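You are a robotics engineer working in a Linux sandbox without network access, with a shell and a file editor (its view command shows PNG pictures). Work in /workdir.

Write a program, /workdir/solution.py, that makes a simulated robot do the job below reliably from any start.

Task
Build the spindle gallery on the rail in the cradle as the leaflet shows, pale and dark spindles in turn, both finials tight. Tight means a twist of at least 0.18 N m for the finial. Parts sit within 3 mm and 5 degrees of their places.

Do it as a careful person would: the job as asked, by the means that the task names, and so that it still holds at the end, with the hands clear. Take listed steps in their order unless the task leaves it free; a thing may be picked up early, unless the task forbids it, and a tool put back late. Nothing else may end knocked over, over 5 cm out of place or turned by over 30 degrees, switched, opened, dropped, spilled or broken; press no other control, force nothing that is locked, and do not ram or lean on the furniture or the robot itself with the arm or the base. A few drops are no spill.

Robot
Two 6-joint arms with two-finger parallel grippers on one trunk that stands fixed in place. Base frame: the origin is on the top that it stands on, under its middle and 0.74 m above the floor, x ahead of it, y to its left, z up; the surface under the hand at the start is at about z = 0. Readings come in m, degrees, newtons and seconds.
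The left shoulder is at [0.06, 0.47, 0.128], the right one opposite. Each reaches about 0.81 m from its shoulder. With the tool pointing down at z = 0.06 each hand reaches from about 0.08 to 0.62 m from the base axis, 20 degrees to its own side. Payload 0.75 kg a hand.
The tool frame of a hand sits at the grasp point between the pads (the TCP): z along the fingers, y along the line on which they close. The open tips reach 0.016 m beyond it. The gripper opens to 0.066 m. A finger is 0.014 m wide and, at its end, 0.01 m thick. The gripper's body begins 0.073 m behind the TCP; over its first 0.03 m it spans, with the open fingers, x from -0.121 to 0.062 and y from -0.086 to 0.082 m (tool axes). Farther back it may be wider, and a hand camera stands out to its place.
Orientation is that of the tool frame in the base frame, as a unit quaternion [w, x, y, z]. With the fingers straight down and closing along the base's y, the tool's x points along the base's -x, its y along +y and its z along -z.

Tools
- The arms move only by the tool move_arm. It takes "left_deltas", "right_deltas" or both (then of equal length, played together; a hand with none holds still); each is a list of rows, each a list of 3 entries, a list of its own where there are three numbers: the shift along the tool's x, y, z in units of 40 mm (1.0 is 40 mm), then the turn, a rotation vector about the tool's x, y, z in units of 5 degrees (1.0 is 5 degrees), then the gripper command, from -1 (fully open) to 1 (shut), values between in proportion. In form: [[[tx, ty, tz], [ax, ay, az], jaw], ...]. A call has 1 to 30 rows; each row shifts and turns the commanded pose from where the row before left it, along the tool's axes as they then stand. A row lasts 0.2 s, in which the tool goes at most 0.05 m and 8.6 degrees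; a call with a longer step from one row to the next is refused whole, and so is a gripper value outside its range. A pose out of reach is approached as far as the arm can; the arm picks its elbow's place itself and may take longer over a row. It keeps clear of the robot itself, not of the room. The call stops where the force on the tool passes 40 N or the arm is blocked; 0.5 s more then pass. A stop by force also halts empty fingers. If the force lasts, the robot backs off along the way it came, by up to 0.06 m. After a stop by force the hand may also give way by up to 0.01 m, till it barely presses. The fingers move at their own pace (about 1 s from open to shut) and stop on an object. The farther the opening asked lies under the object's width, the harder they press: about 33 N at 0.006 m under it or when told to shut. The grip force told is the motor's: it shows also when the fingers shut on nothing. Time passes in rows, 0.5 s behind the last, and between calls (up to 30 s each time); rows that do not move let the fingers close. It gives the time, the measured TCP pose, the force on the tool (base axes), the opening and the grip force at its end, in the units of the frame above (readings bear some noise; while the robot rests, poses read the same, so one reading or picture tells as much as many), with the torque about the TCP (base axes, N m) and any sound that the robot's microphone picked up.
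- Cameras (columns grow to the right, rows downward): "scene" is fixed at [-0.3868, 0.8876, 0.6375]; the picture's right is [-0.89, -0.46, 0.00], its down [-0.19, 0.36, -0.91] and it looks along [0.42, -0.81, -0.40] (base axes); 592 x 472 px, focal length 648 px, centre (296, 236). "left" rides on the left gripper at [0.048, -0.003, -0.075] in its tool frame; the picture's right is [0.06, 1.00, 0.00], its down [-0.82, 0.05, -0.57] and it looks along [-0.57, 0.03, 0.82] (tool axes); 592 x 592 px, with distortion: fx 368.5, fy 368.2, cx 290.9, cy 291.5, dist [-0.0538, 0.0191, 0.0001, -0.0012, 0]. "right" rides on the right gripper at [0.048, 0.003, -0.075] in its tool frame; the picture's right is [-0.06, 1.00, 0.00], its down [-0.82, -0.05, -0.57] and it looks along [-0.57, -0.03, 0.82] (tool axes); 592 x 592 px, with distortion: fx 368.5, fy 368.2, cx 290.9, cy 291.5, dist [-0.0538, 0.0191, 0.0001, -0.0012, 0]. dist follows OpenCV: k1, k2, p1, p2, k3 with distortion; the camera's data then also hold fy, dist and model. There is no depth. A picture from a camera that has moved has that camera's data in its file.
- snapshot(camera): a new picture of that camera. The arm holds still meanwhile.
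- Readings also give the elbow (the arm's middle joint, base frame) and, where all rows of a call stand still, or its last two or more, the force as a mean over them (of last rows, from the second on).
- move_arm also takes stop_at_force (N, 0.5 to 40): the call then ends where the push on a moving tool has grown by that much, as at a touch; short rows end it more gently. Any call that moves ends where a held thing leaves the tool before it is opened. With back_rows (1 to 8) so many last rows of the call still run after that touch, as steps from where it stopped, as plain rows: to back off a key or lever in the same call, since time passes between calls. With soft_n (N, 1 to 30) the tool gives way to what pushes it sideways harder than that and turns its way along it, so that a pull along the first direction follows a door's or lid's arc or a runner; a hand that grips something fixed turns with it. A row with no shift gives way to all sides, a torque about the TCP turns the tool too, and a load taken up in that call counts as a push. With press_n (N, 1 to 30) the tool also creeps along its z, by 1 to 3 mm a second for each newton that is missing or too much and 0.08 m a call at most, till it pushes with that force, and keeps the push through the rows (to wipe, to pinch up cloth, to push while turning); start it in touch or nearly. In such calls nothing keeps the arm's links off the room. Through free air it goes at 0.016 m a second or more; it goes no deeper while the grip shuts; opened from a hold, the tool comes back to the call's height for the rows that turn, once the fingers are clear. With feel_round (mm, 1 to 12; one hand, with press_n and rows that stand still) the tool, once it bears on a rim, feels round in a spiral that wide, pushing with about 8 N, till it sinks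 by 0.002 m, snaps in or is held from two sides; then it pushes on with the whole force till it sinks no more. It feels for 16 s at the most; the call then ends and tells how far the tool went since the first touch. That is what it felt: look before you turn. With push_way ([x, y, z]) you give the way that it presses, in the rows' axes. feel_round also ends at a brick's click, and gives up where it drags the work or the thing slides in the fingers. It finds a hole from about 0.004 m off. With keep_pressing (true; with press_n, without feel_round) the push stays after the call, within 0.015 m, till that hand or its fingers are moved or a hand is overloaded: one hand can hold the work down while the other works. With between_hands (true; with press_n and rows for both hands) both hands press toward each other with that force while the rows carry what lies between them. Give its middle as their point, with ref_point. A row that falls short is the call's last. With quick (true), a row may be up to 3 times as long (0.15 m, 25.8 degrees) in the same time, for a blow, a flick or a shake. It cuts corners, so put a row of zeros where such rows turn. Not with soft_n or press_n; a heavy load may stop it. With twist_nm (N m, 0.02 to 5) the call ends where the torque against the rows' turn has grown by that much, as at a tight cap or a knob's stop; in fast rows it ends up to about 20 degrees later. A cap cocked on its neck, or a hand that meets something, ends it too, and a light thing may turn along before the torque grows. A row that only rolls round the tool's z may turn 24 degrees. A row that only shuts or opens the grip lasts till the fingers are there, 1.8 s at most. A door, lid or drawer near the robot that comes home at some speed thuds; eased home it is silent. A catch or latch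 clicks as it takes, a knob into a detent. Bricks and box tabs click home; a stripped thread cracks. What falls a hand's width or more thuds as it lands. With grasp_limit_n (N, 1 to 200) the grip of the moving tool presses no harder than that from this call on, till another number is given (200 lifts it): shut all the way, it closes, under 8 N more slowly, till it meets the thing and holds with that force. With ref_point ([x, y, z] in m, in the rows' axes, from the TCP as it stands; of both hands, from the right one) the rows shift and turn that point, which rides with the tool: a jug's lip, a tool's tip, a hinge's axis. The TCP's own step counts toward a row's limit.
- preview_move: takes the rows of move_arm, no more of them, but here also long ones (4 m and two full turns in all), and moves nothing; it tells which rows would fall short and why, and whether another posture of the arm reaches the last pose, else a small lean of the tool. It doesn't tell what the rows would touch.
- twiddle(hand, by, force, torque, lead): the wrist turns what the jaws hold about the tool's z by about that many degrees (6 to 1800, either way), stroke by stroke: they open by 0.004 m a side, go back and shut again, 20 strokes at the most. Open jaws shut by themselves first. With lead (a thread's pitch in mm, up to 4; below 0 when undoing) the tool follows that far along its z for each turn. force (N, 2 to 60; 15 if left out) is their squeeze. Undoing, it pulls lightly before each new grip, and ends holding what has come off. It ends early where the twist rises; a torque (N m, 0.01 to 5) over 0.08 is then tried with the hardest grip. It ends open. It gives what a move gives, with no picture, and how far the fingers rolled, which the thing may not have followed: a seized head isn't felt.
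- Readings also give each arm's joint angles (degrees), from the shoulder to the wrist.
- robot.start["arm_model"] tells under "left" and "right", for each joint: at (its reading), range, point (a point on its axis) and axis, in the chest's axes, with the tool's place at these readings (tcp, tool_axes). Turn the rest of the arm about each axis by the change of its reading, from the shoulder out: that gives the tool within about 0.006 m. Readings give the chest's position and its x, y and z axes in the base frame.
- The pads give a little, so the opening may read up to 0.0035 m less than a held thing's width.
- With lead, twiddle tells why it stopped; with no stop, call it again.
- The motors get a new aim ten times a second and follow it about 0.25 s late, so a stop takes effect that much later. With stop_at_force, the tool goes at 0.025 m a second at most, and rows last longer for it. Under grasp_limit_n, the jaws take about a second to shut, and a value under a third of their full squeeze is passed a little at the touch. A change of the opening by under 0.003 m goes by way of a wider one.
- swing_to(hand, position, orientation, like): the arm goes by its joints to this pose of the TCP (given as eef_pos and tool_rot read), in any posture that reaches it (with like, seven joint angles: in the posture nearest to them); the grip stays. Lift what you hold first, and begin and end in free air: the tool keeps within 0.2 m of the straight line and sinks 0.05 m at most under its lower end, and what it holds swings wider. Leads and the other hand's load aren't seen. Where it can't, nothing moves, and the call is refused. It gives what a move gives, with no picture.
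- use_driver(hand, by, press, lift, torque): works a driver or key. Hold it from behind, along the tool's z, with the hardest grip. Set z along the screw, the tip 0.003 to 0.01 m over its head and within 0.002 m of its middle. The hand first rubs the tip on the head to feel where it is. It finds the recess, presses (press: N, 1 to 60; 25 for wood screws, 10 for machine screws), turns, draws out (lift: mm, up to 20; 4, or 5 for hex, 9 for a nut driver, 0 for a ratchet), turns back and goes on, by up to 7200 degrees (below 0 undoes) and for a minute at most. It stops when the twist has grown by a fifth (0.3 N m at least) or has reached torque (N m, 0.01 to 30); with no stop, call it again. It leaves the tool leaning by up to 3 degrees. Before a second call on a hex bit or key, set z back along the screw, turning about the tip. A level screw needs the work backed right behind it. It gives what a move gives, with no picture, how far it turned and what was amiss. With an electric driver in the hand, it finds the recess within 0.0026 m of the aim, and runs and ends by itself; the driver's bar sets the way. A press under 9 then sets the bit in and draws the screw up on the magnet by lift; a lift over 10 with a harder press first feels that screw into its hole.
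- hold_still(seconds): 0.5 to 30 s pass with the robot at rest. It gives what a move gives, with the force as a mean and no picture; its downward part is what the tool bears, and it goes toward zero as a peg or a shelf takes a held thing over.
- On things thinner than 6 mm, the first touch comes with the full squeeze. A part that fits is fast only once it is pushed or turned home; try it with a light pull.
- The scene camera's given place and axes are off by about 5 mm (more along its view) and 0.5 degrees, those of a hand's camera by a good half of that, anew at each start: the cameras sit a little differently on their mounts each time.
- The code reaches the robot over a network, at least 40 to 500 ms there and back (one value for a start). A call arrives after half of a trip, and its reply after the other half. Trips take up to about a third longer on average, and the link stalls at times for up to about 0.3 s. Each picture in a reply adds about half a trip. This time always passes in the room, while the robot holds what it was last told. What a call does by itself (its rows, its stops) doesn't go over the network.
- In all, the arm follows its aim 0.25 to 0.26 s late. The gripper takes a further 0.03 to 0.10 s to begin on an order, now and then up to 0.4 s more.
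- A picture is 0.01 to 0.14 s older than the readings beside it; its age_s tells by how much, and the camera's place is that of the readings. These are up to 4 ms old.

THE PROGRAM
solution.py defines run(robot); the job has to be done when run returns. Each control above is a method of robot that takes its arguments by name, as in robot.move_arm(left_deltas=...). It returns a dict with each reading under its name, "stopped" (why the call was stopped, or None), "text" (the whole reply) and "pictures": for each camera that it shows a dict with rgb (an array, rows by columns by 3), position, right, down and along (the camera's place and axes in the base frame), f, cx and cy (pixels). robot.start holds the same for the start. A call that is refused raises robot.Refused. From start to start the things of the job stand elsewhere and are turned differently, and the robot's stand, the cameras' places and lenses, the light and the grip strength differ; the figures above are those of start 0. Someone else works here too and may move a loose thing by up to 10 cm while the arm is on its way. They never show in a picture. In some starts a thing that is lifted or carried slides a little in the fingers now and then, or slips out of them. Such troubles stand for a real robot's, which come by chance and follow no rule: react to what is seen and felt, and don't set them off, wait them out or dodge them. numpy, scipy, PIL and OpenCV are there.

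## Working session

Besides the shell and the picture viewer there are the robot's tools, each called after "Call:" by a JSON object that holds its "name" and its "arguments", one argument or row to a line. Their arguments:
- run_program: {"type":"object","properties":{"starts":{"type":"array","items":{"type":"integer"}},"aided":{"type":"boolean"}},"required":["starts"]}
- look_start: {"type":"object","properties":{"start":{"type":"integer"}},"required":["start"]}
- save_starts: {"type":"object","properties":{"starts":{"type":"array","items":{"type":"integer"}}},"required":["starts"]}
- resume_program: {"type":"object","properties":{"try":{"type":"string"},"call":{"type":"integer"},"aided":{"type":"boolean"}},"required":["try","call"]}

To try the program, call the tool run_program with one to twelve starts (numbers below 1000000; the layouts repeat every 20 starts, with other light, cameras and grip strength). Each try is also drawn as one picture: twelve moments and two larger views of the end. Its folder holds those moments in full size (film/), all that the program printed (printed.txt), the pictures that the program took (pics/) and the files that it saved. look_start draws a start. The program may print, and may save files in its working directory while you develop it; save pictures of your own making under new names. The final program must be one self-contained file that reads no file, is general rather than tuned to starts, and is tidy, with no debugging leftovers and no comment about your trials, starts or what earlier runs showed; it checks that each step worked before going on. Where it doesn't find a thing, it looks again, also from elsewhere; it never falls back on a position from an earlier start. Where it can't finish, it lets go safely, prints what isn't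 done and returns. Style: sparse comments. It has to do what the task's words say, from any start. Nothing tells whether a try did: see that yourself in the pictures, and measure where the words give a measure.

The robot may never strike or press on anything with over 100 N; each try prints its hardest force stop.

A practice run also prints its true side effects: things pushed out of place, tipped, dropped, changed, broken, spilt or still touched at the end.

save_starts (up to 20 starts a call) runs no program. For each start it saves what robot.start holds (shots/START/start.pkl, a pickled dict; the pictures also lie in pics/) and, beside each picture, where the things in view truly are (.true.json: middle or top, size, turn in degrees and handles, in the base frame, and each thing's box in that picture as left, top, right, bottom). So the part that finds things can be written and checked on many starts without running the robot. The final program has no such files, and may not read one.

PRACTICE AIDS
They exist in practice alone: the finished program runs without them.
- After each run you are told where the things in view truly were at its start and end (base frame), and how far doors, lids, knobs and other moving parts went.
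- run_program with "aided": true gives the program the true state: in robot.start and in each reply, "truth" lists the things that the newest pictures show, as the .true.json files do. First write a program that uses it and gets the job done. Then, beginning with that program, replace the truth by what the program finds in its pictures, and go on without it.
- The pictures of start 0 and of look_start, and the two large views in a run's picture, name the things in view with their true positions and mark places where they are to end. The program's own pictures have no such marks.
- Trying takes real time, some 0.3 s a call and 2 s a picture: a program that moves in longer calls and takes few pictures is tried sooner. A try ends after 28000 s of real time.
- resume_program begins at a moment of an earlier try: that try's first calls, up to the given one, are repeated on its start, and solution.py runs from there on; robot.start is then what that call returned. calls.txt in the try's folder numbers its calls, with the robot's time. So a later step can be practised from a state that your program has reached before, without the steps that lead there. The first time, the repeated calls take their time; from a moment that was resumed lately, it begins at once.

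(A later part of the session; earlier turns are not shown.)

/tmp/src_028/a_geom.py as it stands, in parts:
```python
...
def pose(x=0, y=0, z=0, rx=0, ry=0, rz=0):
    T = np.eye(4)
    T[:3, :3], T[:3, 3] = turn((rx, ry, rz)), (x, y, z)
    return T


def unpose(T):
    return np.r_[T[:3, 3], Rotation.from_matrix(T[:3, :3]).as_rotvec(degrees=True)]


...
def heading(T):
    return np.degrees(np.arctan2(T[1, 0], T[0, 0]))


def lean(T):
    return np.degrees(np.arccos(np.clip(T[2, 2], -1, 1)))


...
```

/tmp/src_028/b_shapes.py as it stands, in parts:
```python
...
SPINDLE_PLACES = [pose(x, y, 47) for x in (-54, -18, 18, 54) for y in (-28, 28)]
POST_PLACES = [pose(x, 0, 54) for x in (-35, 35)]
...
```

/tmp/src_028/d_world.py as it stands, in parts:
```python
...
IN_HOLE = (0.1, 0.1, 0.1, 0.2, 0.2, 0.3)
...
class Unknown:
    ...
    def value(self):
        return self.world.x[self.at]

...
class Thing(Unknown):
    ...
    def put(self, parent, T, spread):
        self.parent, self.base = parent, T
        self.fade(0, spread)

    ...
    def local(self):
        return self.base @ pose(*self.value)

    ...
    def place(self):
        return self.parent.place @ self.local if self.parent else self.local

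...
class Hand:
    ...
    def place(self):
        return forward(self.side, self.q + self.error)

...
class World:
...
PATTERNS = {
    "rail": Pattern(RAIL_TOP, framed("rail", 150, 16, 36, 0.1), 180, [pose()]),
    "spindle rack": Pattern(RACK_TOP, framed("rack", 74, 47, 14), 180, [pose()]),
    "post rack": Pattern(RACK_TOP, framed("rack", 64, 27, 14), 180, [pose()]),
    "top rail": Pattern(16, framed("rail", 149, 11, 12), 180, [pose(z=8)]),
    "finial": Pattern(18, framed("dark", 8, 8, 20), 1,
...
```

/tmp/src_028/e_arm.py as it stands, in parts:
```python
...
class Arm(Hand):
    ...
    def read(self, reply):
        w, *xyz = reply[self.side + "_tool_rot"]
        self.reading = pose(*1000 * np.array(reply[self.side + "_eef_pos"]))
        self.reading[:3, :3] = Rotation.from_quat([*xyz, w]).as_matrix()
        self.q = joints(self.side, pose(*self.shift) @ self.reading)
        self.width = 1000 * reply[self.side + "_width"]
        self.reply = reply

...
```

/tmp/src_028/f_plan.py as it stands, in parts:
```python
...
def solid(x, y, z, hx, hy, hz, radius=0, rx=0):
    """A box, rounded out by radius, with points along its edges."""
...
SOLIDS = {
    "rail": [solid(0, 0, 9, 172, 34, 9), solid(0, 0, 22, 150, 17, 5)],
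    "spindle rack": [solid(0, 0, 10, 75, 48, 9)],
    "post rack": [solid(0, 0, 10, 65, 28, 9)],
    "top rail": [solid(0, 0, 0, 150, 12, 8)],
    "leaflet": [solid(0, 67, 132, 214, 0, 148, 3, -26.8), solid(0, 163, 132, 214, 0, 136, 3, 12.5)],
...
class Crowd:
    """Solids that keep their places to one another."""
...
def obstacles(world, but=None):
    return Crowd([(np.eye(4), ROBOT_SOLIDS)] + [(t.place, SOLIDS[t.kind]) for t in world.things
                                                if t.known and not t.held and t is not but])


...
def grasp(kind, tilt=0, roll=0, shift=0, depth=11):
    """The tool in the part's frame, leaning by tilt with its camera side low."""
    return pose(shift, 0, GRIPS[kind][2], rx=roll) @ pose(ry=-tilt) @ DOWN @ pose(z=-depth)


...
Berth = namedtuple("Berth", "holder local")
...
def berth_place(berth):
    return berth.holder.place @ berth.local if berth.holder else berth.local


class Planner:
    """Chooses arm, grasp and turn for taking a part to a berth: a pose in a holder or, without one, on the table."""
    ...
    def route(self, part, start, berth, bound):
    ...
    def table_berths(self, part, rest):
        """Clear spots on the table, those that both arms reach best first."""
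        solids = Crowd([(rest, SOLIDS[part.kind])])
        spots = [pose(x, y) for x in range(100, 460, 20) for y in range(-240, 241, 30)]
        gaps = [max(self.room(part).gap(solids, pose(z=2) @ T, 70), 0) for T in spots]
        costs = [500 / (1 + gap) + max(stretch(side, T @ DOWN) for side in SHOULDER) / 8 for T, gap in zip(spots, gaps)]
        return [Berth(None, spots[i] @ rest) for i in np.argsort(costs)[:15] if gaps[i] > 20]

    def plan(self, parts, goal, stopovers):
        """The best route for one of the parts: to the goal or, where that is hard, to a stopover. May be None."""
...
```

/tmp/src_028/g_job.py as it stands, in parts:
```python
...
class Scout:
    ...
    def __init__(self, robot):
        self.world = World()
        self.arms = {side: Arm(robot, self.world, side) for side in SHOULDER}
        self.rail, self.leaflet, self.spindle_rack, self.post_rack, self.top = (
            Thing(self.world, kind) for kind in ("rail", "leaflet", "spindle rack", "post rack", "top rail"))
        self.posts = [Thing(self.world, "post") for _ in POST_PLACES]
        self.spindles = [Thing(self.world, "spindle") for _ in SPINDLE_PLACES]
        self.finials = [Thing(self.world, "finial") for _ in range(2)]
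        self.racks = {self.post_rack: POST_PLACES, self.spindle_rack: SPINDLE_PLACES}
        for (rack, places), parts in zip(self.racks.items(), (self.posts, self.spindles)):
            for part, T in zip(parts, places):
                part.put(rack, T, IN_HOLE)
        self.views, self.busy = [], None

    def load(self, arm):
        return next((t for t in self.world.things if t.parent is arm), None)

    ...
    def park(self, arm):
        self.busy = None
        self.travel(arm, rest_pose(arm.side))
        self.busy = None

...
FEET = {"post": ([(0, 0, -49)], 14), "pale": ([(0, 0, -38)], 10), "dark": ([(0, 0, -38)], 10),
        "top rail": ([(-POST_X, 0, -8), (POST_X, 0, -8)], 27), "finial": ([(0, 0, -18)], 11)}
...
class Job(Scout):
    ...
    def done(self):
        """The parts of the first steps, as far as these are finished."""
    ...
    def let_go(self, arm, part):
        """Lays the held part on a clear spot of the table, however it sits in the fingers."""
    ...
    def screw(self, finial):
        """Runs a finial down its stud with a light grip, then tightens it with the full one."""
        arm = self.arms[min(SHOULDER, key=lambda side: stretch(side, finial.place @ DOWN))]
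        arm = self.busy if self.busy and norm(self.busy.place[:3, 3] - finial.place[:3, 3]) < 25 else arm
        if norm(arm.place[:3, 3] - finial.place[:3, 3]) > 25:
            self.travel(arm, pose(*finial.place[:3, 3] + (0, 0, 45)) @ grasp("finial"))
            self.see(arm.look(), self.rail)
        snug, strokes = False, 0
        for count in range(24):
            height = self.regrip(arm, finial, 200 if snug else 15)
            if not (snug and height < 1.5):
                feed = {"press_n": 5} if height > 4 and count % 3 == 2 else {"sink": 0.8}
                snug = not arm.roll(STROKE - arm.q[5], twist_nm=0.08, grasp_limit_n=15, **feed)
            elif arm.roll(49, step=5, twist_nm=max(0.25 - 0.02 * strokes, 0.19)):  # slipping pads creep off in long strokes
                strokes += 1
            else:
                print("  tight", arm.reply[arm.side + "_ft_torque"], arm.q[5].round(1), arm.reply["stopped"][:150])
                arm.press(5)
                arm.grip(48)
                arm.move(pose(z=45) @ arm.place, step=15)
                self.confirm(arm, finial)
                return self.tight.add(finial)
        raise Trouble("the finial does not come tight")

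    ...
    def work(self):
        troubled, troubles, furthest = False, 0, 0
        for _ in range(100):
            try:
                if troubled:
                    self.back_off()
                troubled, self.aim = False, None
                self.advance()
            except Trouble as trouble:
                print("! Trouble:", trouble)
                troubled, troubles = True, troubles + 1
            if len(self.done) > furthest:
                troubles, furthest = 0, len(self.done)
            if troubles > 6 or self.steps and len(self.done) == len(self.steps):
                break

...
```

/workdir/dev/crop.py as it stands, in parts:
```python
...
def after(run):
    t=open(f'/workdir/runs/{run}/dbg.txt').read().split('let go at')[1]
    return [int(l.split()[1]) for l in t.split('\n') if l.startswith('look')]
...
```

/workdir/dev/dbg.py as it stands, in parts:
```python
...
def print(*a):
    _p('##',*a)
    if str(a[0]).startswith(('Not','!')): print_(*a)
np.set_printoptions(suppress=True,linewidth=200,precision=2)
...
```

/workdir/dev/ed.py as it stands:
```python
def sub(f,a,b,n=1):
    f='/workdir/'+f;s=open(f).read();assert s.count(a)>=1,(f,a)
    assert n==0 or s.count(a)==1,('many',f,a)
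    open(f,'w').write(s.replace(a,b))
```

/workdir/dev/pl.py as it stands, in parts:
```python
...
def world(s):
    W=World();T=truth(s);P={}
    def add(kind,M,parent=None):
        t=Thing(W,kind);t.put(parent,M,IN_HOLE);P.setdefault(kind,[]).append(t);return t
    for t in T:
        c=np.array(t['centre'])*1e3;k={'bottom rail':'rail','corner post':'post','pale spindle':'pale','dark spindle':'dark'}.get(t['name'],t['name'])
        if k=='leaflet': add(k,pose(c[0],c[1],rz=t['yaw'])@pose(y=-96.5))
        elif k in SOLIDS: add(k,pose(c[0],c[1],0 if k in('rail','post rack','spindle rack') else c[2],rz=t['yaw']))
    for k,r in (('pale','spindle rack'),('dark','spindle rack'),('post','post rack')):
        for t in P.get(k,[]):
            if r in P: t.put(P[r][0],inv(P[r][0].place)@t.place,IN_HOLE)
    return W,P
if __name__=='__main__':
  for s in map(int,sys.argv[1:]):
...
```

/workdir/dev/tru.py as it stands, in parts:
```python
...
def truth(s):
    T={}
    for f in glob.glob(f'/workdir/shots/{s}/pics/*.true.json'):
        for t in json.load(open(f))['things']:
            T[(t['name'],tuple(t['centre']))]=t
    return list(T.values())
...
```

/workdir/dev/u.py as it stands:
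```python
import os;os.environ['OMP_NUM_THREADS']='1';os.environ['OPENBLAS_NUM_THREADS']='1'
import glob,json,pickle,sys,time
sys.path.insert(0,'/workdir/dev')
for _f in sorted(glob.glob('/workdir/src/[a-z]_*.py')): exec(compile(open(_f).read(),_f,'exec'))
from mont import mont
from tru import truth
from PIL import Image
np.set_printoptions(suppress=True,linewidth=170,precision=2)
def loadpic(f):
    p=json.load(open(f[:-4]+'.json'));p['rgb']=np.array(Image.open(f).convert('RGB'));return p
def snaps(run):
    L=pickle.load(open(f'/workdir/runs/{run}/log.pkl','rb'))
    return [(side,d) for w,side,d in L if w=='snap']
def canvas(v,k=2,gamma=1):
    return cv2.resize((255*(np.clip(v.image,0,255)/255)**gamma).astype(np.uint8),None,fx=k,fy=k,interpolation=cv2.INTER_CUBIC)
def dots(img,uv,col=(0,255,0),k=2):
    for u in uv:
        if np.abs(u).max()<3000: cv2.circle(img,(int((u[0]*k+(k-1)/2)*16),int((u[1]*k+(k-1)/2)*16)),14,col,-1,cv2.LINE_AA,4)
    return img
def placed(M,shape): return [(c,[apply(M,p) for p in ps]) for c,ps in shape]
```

```bash
cd /workdir; cat > /tmp/p6.py <<'EOF'
exec(open('/workdir/dev/ed.py').read())
import re
f='/workdir/src/g_job.py';s=open(f).read()
s=re.sub(r'\n +print\("(  |! retry|! tenons)[^\n]*','',s)
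s=re.sub(r'\n +print\(kind, route[^\n]*','',s)
s=s.replace('print("! Trouble:", trouble)','print("Trouble:", trouble)')
open(f,'w').write(s)
EOF
python /tmp/p6.py; grep -n "print(" src/*.py
cat >> dev/dbg.py <<'EOF'
def _wrap(name,after):
    f=getattr(Job,name)
    def g(self,*a,**k):
        r=f(self,*a,**k);after(self,r,*a);return r
    setattr(Job,name,g)
_wrap('sight',lambda s,r,*a:print('  sight',r.round(1).tolist()))
def _pushed(s,r,arm,part,berth,nudge,height,enough):
    print('  pushed',r.round(1).tolist())
    if r[:,2].max()>=(7 if part is s.top and height<0 else FEET[part.kind][1]-3): print('! retry',part.kind,height,r.round(1).tolist())
_wrap('push',_pushed)
_wrap('confirm',lambda s,r,arm,part:print('  confirm',part.kind,part.value.round(1)))
_wrap('regrip',lambda s,r,arm,f,force:print('  finial at',round(r,2),'hand off',unpose(inv(f.place@grasp('finial'))@arm.place)[[0,1,2]].round(1)))
_pick=Job.pick
def pick(self,route):
    print(route.part.kind,route.side,round(route.cost,1),'lean',round(180-lean(route.grasp)),route.berth.local[:3,3]);_pick(self,route)
Job.pick=pick
EOF
sed -i "s/startswith(('Not','!'))/startswith(('Not','!','Trouble'))/" dev/dbg.py
cat > dev/mix.py <<'EOF'
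exec(open('/workdir/dev/pl.py').read().split("if __name__")[0])
import random
from multiprocessing import Pool
TR={s:truth(s) for s in range(20)}
def items(s,name): return [t for t in TR[s] if t['name']==name]
def layout(seed):
    R=random.Random(seed);W=World();P={}
    def add(kind,M,parent=None):
        t=Thing(W,kind);t.put(parent,M,IN_HOLE);P.setdefault(kind,[]).append(t);return t
    def at(t,z=0,j=0): 
        c=np.array(t['centre'])*1e3;return pose(c[0]+R.uniform(-j,j),c[1]+R.uniform(-j,j),z,rz=t['yaw']+R.uniform(-j,j)/3)
    while True:
        s=R.randrange(20)
        if items(s,'bottom rail') and items(s,'leaflet'): break
    rail=add('rail',at(items(s,'bottom rail')[0]));add('leaflet',at(items(s,'leaflet')[0])@pose(y=-96.5))
    for kind,z,gap in (('spindle rack',0,15),('post rack',0,15),('top rail',8,20),('finial',18,25),('finial',18,25)):
        for k in range(500):
            s2=R.randrange(20);c=items(s2,kind)
            if not c or not items(s2,'bottom rail'): continue
            M=at(R.choice(c),z,25)
            if 'rack' in kind: M=pose(0,rail.place[1,3]-items(s2,'bottom rail')[0]['centre'][1]*1e3)@M
            if obstacles(W).gap(Crowd([(M,SOLIDS[kind])]),pose(z=2),gap)>=gap: break
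        else: return None
        t=add(kind,M)
        if kind=='post rack':
            for T in POST_PLACES: add('post',T,t)
        if kind=='spindle rack':
            for T,k in zip(SPINDLE_PLACES,('pale','dark','pale','pale','dark','pale','dark',None)):
                if k: add(k,T,t)
    return W,P
def trial(seed):
    L=layout(seed)
    if not L: return seed,None,None
    W,P=L;rail=P['rail'][0];out=[]
    desc={k:[t.place[:2,3].round().tolist()+[round(heading(t.place))] for t in P[k]] for k in ('rail','leaflet','spindle rack','post rack','top rail','finial')}
    racks={k:(P[r][0],pl) for k,r,pl in (('pale','spindle rack',SPINDLE_PLACES),('dark','spindle rack',SPINDLE_PLACES),('post','post rack',POST_PLACES))}
    rw=1 if rail.place[1,0]<0 else -1
    seq=[('post',x,62) for x in(-128,128)]+[('pale',x,55) for x in(90,30,-30,-90)]+[('dark',x,55) for x in(60,0,-60)]+[('top rail',0,91)]+[('finial',x,117) for x in(-128,128)]
    seq=[(k,rw*x,z) for k,x,z in seq];done=[]
    for i,(k,x,z) in enumerate(seq):
      for rep in range(4):
        parts=[t for t in P.get(k,[]) if t not in done]
        pl=Planner(W,lambda *a:0);goal=Berth(rail,pose(x,0,z))
        def stop(part):
            if k in racks:
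                B=[Berth(rail,pose(x,0,z)) for k2,x,z in seq[i+1:] if k2==k]+[Berth(racks[k][0],T) for T in racks[k][1]]
                return [b for b in B if all(norm(berth_place(b)[:3,3]-t.place[:3,3])>10 for t in W.things)]
            return pl.table_berths(part,PATTERNS[k].rests[0]@pose(rz=90))
        f=pl.plan(parts,goal,stop)
        if not f or rep==3: out.append((k,'NONE' if not f else 'LOOP',99));parts[0].put(rail,pose(x,0,z),IN_HOLE);done.append(parts[0]);break
        out.append((k,f.side[0]+str(round(180-lean(f.grasp)))+('' if f.berth is goal else '*'),round(f.cost)));f.part.put(*f.berth,IN_HOLE)
        if f.berth is goal: done.append(f.part);break
    return seed,desc,out
if __name__=='__main__':
    with Pool(int(sys.argv[3])) as p:
        n=0
        for seed,desc,out in p.imap_unordered(trial,range(int(sys.argv[1]),int(sys.argv[2]))):
            if not out: continue
            n+=1
            if max(o[2] for o in out)>27: print(seed,[o for o in out if o[2]>27],desc,flush=True)
        print('n',n)
EOF
nproc; timeout 570 python dev/mix.py 0 120 $(nproc) 2>&1 | cut -c1-330
```

```text
src/g_job.py:534:                print("Trouble:", trouble)
src/g_job.py:550:                print("Trouble:", trouble)
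src/g_job.py:558:        print("Not done: the parts were not all found, so nothing was built")
src/g_job.py:560:        print("Not done:", kind)
2
0 [('top rail', 'NONE', 99)] {'rail': [[240.0, -88.0, -90]], 'leaflet': [[341.0, -40.0, -84]], 'spindle rack': [[77.0, 234.0, -105]], 'post rack': [[213.0, -365.0, -121]], 'top rail': [[479.0, -133.0, -80]], 'finial': [[408.0, -376.0, -19], [36.0, -337.0, 99]]}
9 [('top rail', 'NONE', 99)] {'rail': [[190.0, -38.0, -90]], 'leaflet': [[360.0, 9.0, -92]], 'spindle rack': [[190.0, 291.0, -57]], 'post rack': [[288.0, -366.0, -70]], 'top rail': [[479.0, -124.0, -88]], 'finial': [[361.0, -286.0, -22], [259.0, -486.0, 28]]}
12 [('top rail', 'NONE', 99)] {'rail': [[240.0, -38.0, -90]], 'leaflet': [[410.0, 76.0, -91]], 'spindle rack': [[79.0, 161.0, -104]], 'post rack': [[155.0, -313.0, -100]], 'top rail': [[479.0, -103.0, -82]], 'finial': [[298.0, -394.0, -54], [351.0, -282.0, -19]]}
16 [('top rail', 'NONE', 99)] {'rail': [[190.0, -88.0, -90]], 'leaflet': [[346.0, -51.0, -92]], 'spindle rack': [[243.0, 238.0, -92]], 'post rack': [[194.0, -393.0, -57]], 'top rail': [[402.0, -54.0, -94]], 'finial': [[111.0, -121.0, -141], [67.0, -237.0, 74]]}
17 [('finial', 'NONE', 99)] {'rail': [[240.0, -88.0, -90]], 'leaflet': [[403.0, -148.0, -92]], 'spindle rack': [[333.0, 184.0, -83]], 'post rack': [[231.0, -414.0, -92]], 'top rail': [[124.0, -147.0, -100]], 'finial': [[317.0, -324.0, -172], [530.0, -212.0, -47]]}
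20 [('finial', 'NONE', 99)] {'rail': [[290.0, -38.0, -90]], 'leaflet': [[443.0, -28.0, -94]], 'spindle rack': [[171.0, 239.0, -84]], 'post rack': [[327.0, -353.0, -101]], 'top rail': [[108.0, -29.0, -93]], 'finial': [[529.0, -203.0, -48], [52.0, -342.0, 104]]}
22 [('finial', 'NONE', 99)] {'rail': [[290.0, -38.0, -90]], 'leaflet': [[443.0, -28.0, -94]], 'spindle rack': [[249.0, 241.0, -114]], 'post rack': [[311.0, -370.0, -64]], 'top rail': [[163.0, -114.0, -88]], 'finial': [[110.0, -120.0, 134], [524.0, -228.0, -41]]}
24 [('top rail', 'NONE', 99)] {'rail': [[240.0, -88.0, -90]], 'leaflet': [[341.0, -40.0, -84]], 'spindle rack': [[93.0, 163.0, -87]], 'post rack': [[370.0, -393.0, -112]], 'top rail': [[472.0, -111.0, -88]], 'finial': [[19.0, -299.0, 35], [253.0, -408.0, -56]]}
25 [('top rail', 'NONE', 99)] {'rail': [[240.0, -88.0, -90]], 'leaflet': [[341.0, -40.0, -84]], 'spindle rack': [[165.0, 181.0, -78]], 'post rack': [[175.0, -351.0, -83]], 'top rail': [[439.0, -132.0, -90]], 'finial': [[27.0, -267.0, 40], [496.0, -348.0, 178]]}
26 [('top rail', 'NONE', 99)] {'rail': [[190.0, -38.0, -90]], 'leaflet': [[366.0, -64.0, -89]], 'spindle rack': [[432.0, 291.0, -86]], 'post rack': [[193.0, -338.0, -105]], 'top rail': [[467.0, -130.0, -79]], 'finial': [[264.0, -147.0, 1], [101.0, -80.0, -144]]}
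34 [('finial', 'NONE', 99)] {'rail': [[240.0, -88.0, -90]], 'leaflet': [[403.0, -148.0, -92]], 'spindle rack': [[284.0, 206.0, -121]], 'post rack': [[207.0, -373.0, -54]], 'top rail': [[352.0, -55.0, -95]], 'finial': [[504.0, -234.0, -37], [164.0, -276.0, 155]]}
39 [('top rail', 'NONE', 99)] {'rail': [[190.0, -38.0, -90]], 'leaflet': [[366.0, -64.0, -89]], 'spindle rack': [[236.0, 260.0, -123]], 'post rack': [[273.0, -344.0, -112]], 'top rail': [[462.0, 83.0, 97]], 'finial': [[4.0, -303.0, 32], [135.0, -247.0, -106]]}
40 [('top rail', 'NONE', 99)] {'rail': [[190.0, -38.0, -90]], 'leaflet': [[360.0, 9.0, -92]], 'spindle rack': [[91.0, 219.0, -102]], 'post rack': [[225.0, -323.0, -60]], 'top rail': [[458.0, 73.0, 91]], 'finial': [[519.0, -346.0, 172], [5.0, -320.0, 167]]}
47 [('top rail', 'NONE', 99)] {'rail': [[190.0, -88.0, -90]], 'leaflet': [[346.0, -51.0, -92]], 'spindle rack': [[137.0, 231.0, -55]], 'post rack': [[233.0, -354.0, -116]], 'top rail': [[443.0, 45.0, 90]], 'finial': [[21.0, -306.0, -29], [351.0, -441.0, -66]]}
63 [('top rail', 'NONE', 99)] {'rail': [[190.0, -38.0, -90]], 'leaflet': [[360.0, 9.0, -92]], 'spindle rack': [[59.0, 289.0, -92]], 'post rack': [[314.0, -349.0, -89]], 'top rail': [[457.0, 85.0, 83]], 'finial': [[175.0, -255.0, -113], [43.0, -308.0, 90]]}
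69 [('finial', 'NONE', 99)] {'rail': [[240.0, -88.0, -90]], 'leaflet': [[396.0, -82.0, -92]], 'spindle rack': [[358.0, 231.0, -90]], 'post rack': [[194.0, -395.0, -97]], 'top rail': [[139.0, -151.0, -102]], 'finial': [[331.0, -284.0, -25], [531.0, -216.0, -42]]}
76 [('top rail', 'NONE', 99)] {'rail': [[190.0, -88.0, -90]], 'leaflet': [[346.0, -51.0, -92]], 'spindle rack': [[172.0, 241.0, -68]], 'post rack': [[186.0, -385.0, -93]], 'top rail': [[467.0, -139.0, -81]], 'finial': [[342.0, -428.0, -63], [128.0, -296.0, 39]]}
78 [('top rail', 'NONE', 99)] {'rail': [[190.0, -38.0, -90]], 'leaflet': [[366.0, -64.0, -89]], 'spindle rack': [[273.0, 264.0, -48]], 'post rack': [[223.0, -355.0, -102]], 'top rail': [[428.0, -255.0, -108]], 'finial': [[340.0, -442.0, -67], [326.0, -359.0, -169]]}
85 [('top rail', 'NONE', 99)] {'rail': [[190.0, -38.0, -90]], 'leaflet': [[366.0, -64.0, -89]], 'spindle rack': [[81.0, 224.0, -88]], 'post rack': [[237.0, -316.0, -121]], 'top rail': [[456.0, -110.0, -80]], 'finial': [[522.0, -387.0, 176], [98.0, -91.0, 135]]}
88 [('top rail', 'NONE', 99)] {'rail': [[240.0, -88.0, -90]], 'leaflet': [[341.0, -40.0, -84]], 'spindle rack': [[193.0, 218.0, -56]], 'post rack': [[197.0, -373.0, -85]], 'top rail': [[391.0, -2.0, -84]], 'finial': [[147.0, -116.0, -24], [147.0, -265.0, 43]]}
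90 [('top rail', 'NONE', 99)] {'rail': [[190.0, -38.0, -90]], 'leaflet': [[366.0, -64.0, -89]], 'spindle rack': [[163.0, 243.0, -93]], 'post rack': [[242.0, -322.0, -51]], 'top rail': [[466.0, -95.0, -77]], 'finial': [[159.0, -249.0, 162], [7.0, -304.0, 179]]}
93 [('top rail', 'NONE', 99)] {'rail': [[240.0, -38.0, -90]], 'leaflet': [[410.0, 76.0, -91]], 'spindle rack': [[92.0, 230.0, -89]], 'post rack': [[387.0, -270.0, -87]], 'top rail': [[478.0, -130.0, -93]], 'finial': [[163.0, -291.0, 164], [57.0, -236.0, 75]]}
96 [('top rail', 'NONE', 99)] {'rail': [[190.0, -88.0, -90]], 'leaflet': [[346.0, -51.0, -92]], 'spindle rack': [[199.0, 203.0, -89]], 'post rack': [[412.0, -339.0, -98]], 'top rail': [[448.0, -94.0, -90]], 'finial': [[-0.0, -327.0, 164], [284.0, -482.0, 28]]}
97 [('top rail', 'NONE', 99)] {'rail': [[190.0, -38.0, -90]], 'leaflet': [[366.0, -64.0, -89]], 'spindle rack': [[274.0, 303.0, -59]], 'post rack': [[389.0, -370.0, -120]], 'top rail': [[438.0, 13.0, -86]], 'finial': [[250.0, -386.0, -53], [263.0, -460.0, 23]]}
99 [('top rail', 'NONE', 99)] {'rail': [[240.0, -88.0, -90]], 'leaflet': [[341.0, -40.0, -84]], 'spindle rack': [[199.0, 207.0, -57]], 'post rack': [[343.0, -402.0, -90]], 'top rail': [[456.0, -124.0, -89]], 'finial': [[109.0, -80.0, -137], [36.0, -307.0, 96]]}
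98 [('top rail', 'NONE', 99)] {'rail': [[190.0, -88.0, -90]], 'leaflet': [[346.0, -51.0, -92]], 'spindle rack': [[86.0, 187.0, -102]], 'post rack': [[198.0, -385.0, -94]], 'top rail': [[410.0, 6.0, -92]], 'finial': [[331.0, -319.0, -171], [403.0, -329.0, 13]]}
103 [('top rail', 'NONE', 99)] {'rail': [[190.0, -38.0, -90]], 'leaflet': [[360.0, 9.0, -92]], 'spindle rack': [[199.0, 312.0, -67]], 'post rack': [[376.0, -335.0, -125]], 'top rail': [[442.0, 26.0, -87]], 'finial': [[135.0, -298.0, 33], [-16.0, -288.0, 175]]}
107 [('finial', 'NONE', 99)] {'rail': [[290.0, 12.0, -90]], 'leaflet': [[442.0, -73.0, -85]], 'spindle rack': [[156.0, 286.0, -75]], 'post rack': [[224.0, -261.0, -92]], 'top rail': [[376.0, -80.0, -84]], 'finial': [[152.0, -276.0, 154], [520.0, -207.0, -51]]}
110 [('top rail', 'NONE', 99)] {'rail': [[240.0, -88.0, -90]], 'leaflet': [[341.0, -40.0, -84]], 'spindle rack': [[160.0, 215.0, -56]], 'post rack': [[351.0, -382.0, -108]], 'top rail': [[405.0, -38.0, -86]], 'finial': [[136.0, -128.0, -140], [284.0, -474.0, 31]]}
```

```bash
cd /workdir; cat > /tmp/t2.py <<'EOF'
exec(open('/workdir/dev/pl.py').read().split("if __name__")[0])
foot=solid(0,96.5,10,215,96.5,9)
for s in range(20):
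    W,P=world(s)
    if 'leaflet' not in P or 'rail' not in P: print(s,'-');continue
    F=Crowd([(P['leaflet'][0].place,[foot])]);o=[]
    for k in ('finial','top rail','post rack','spindle rack'):
        for t in P.get(k,[]):
            o.append((k[:4],round(F.gap(Crowd([(t.place,SOLIDS[k])]),pose(z=2),300)),round(obstacles(W,but=t).gap(Crowd([(t.place,SOLIDS[k])]),pose(z=2),300)) if 'rack' not in k else ''))
    print(s,P['rail'][0].place[:2,3].round(),o,[t.place[:2,3].round().tolist() for t in P.get('finial',[])])
EOF
python /tmp/t2.py | tr -d "'" | cut -c1-200
```

```text
0 [240. -88.] [(fini, 200, 123), (fini, 200, 68), (top , 49, 19), (post, 158, ), (spin, 138, )] [[57.0, -258.0], [124.0, -104.0]]
1 [240. -88.] [(fini, 24, 25), (fini, 29, 29), (top , 63, 30), (post, 93, ), (spin, 95, )] [[351.0, -261.0], [380.0, -339.0]]
2 [340. -88.] [(fini, 200, 72), (fini, 200, 113), (top , 21, 18), (post, 64, ), (spin, 200, )] [[221.0, -450.0], [168.0, -274.0]]
3 [290. -88.] [(fini, 200, 89), (fini, 172, 116), (top , 50, 22), (post, 196, ), (spin, 22, )] [[153.0, -108.0], [500.0, -363.0]]
4 [290. -38.] [(fini, 200, 61), (fini, 144, 142), (top , 34, 31), (post, 196, ), (spin, 132, )] [[181.0, -166.0], [428.0, -401.0]]
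5 [340. -88.] [(fini, 200, 119), (fini, 200, 119), (top , 36, 34), (post, 190, ), (spin, 33, )] [[154.0, -250.0], [165.0, -103.0]]
6 [190. -38.] [(fini, 200, 94), (fini, 191, 99), (top , 19, 16), (post, 159, ), (spin, 200, )] [[20.0, -287.0], [284.0, -465.0]]
7 [290.  12.] [(fini, 199, 78), (top , 27, 24), (post, 162, ), (spin, 171, )] [[274.0, -390.0]]
8 [290. -38.] [(fini, 63, 86), (top , 39, 29), (post, 200, ), (spin, 65, )] [[523.0, -223.0]]
9 [290.  12.] [(fini, 200, 66), (fini, 200, 50), (post, 33, ), (spin, 22, )] [[191.0, -207.0], [192.0, -83.0]]
10 [340. -88.] [(fini, 200, 50), (fini, 200, 99), (top , 34, 21), (post, 119, ), (spin, 88, )] [[242.0, -81.0], [173.0, -188.0]]
11 [190. -88.] [(fini, 59, 58), (fini, 200, 60), (top , 29, 26), (post, 98, ), (spin, 200, )] [[329.0, -338.0], [2.0, -321.0]]
12 [240. -88.] [(fini, 177, 86), (top , 164, 35), (post, 144, ), (spin, 66, )] [[329.0, -442.0]]
13 [290. -38.] [(fini, 200, 99), (top , 43, 41), (post, 69, ), (spin, 200, )] [[146.0, -283.0]]
14 [190. -38.] [(fini, 200, 50), (fini, 29, 27), (top , 150, 22), (post, 162, ), (spin, 200, )] [[31.0, -331.0], [367.0, -249.0]]
15 [240. -38.] [(fini, 31, 32), (fini, 200, 77), (top , 200, 52), (post, 200, ), (spin, 200, )] [[362.0, -40.0], [4.0, -304.0]]
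16 [240. -88.] [(fini, 200, 71), (fini, 200, 33), (top , 42, 28), (post, 175, ), (spin, 184, )] [[121.0, -109.0], [134.0, -308.0]]
17 [290.  12.] [(fini, 200, 42), (fini, 200, 121), (top , 31, 28), (post, 38, ), (spin, 121, )] [[200.0, -25.0], [136.0, -260.0]]
18 [290. -38.] [(fini, 82, 8), (fini, 121, 102), (top , 15, 12), (post, 200, ), (spin, 200, )] [[345.0, -217.0], [435.0, -311.0]]
19 [340.  12.] [(fini, 200, 37), (fini, 200, 20), (top , 30, 28), (post, 148, ), (spin, 33, )] [[215.0, -114.0], [272.0, -145.0]]
```

```bash
cd /workdir; python - <<'EOF'
exec(open('/workdir/dev/ed.py').read())
sub('dev/mix.py',"            if obstacles(W).gap(Crowd([(M,SOLIDS[kind])]),pose(z=2),gap)>=gap: break","""            if kind=='finial' and R.random()<.6:
                M=pose(R.uniform(0,530),R.uniform(-470,-20),18)
                if not 150<norm(M[:2,3]-(60,-470))<530 or norm(M[:2,3])<130: continue
            C=Crowd([(M,SOLIDS[kind])])
            if obstacles(W).gap(C,pose(z=2),gap)>=gap and Crowd([(P['leaflet'][0].place,[solid(0,200,10,215,200,9)])]).gap(C,pose(z=2),22)>=22: break""")
sub('dev/mix.py',"('top rail',8,20),('finial',18,25),('finial',18,25)","('top rail',8,15),('finial',18,15),('finial',18,15)")
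sub('src/g_job.py','''            try:
                arm = self.busy
                if arm and self.load(arm) and not arm.empty:
                    self.let_go(arm, self.load(arm))
                return arm and self.park(arm)
''','''            arm = self.busy
            try:
                if arm and self.load(arm) and not arm.empty:
                    self.let_go(arm, self.load(arm))
                if arm:
                    self.park(arm)
''')
EOF
(nohup nice python dev/mix.py 0 300 1 > /tmp/mix.txt 2>&1 &); sh b.sh; sed -n '/def leave(self):/,$p' src/g_job.py
```

```text
1664 solution.py
    def leave(self):
        """Ends with the hands empty and clear of the work."""
        for _ in range(3):
            arm = self.busy
            try:
                if arm and self.load(arm) and not arm.empty:
                    self.let_go(arm, self.load(arm))
                if arm:
                    self.park(arm)
            except Trouble as trouble:
                print("Trouble:", trouble)


def run(robot):
    job = Job(robot)
    job.work()
    job.leave()
    if not job.steps:
        print("Not done: the parts were not all found, so nothing was built")
    for kind, _ in job.steps[len(job.done):]:
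        print("Not done:", kind)
```

```bash
cd /workdir; python - <<'EOF'
exec(open('/workdir/dev/ed.py').read())
sub('src/g_job.py','''            arm = self.busy
            try:
                if arm and self.load(arm) and not arm.empty:
                    self.let_go(arm, self.load(arm))
                if arm:
                    self.park(arm)
''','''            arm = self.busy
            if not arm:
                return
            try:
                if self.load(arm) and not arm.empty:
                    self.let_go(arm, self.load(arm))
                self.park(arm)
''')
EOF
sh b.sh
```

```text
1665 solution.py
```

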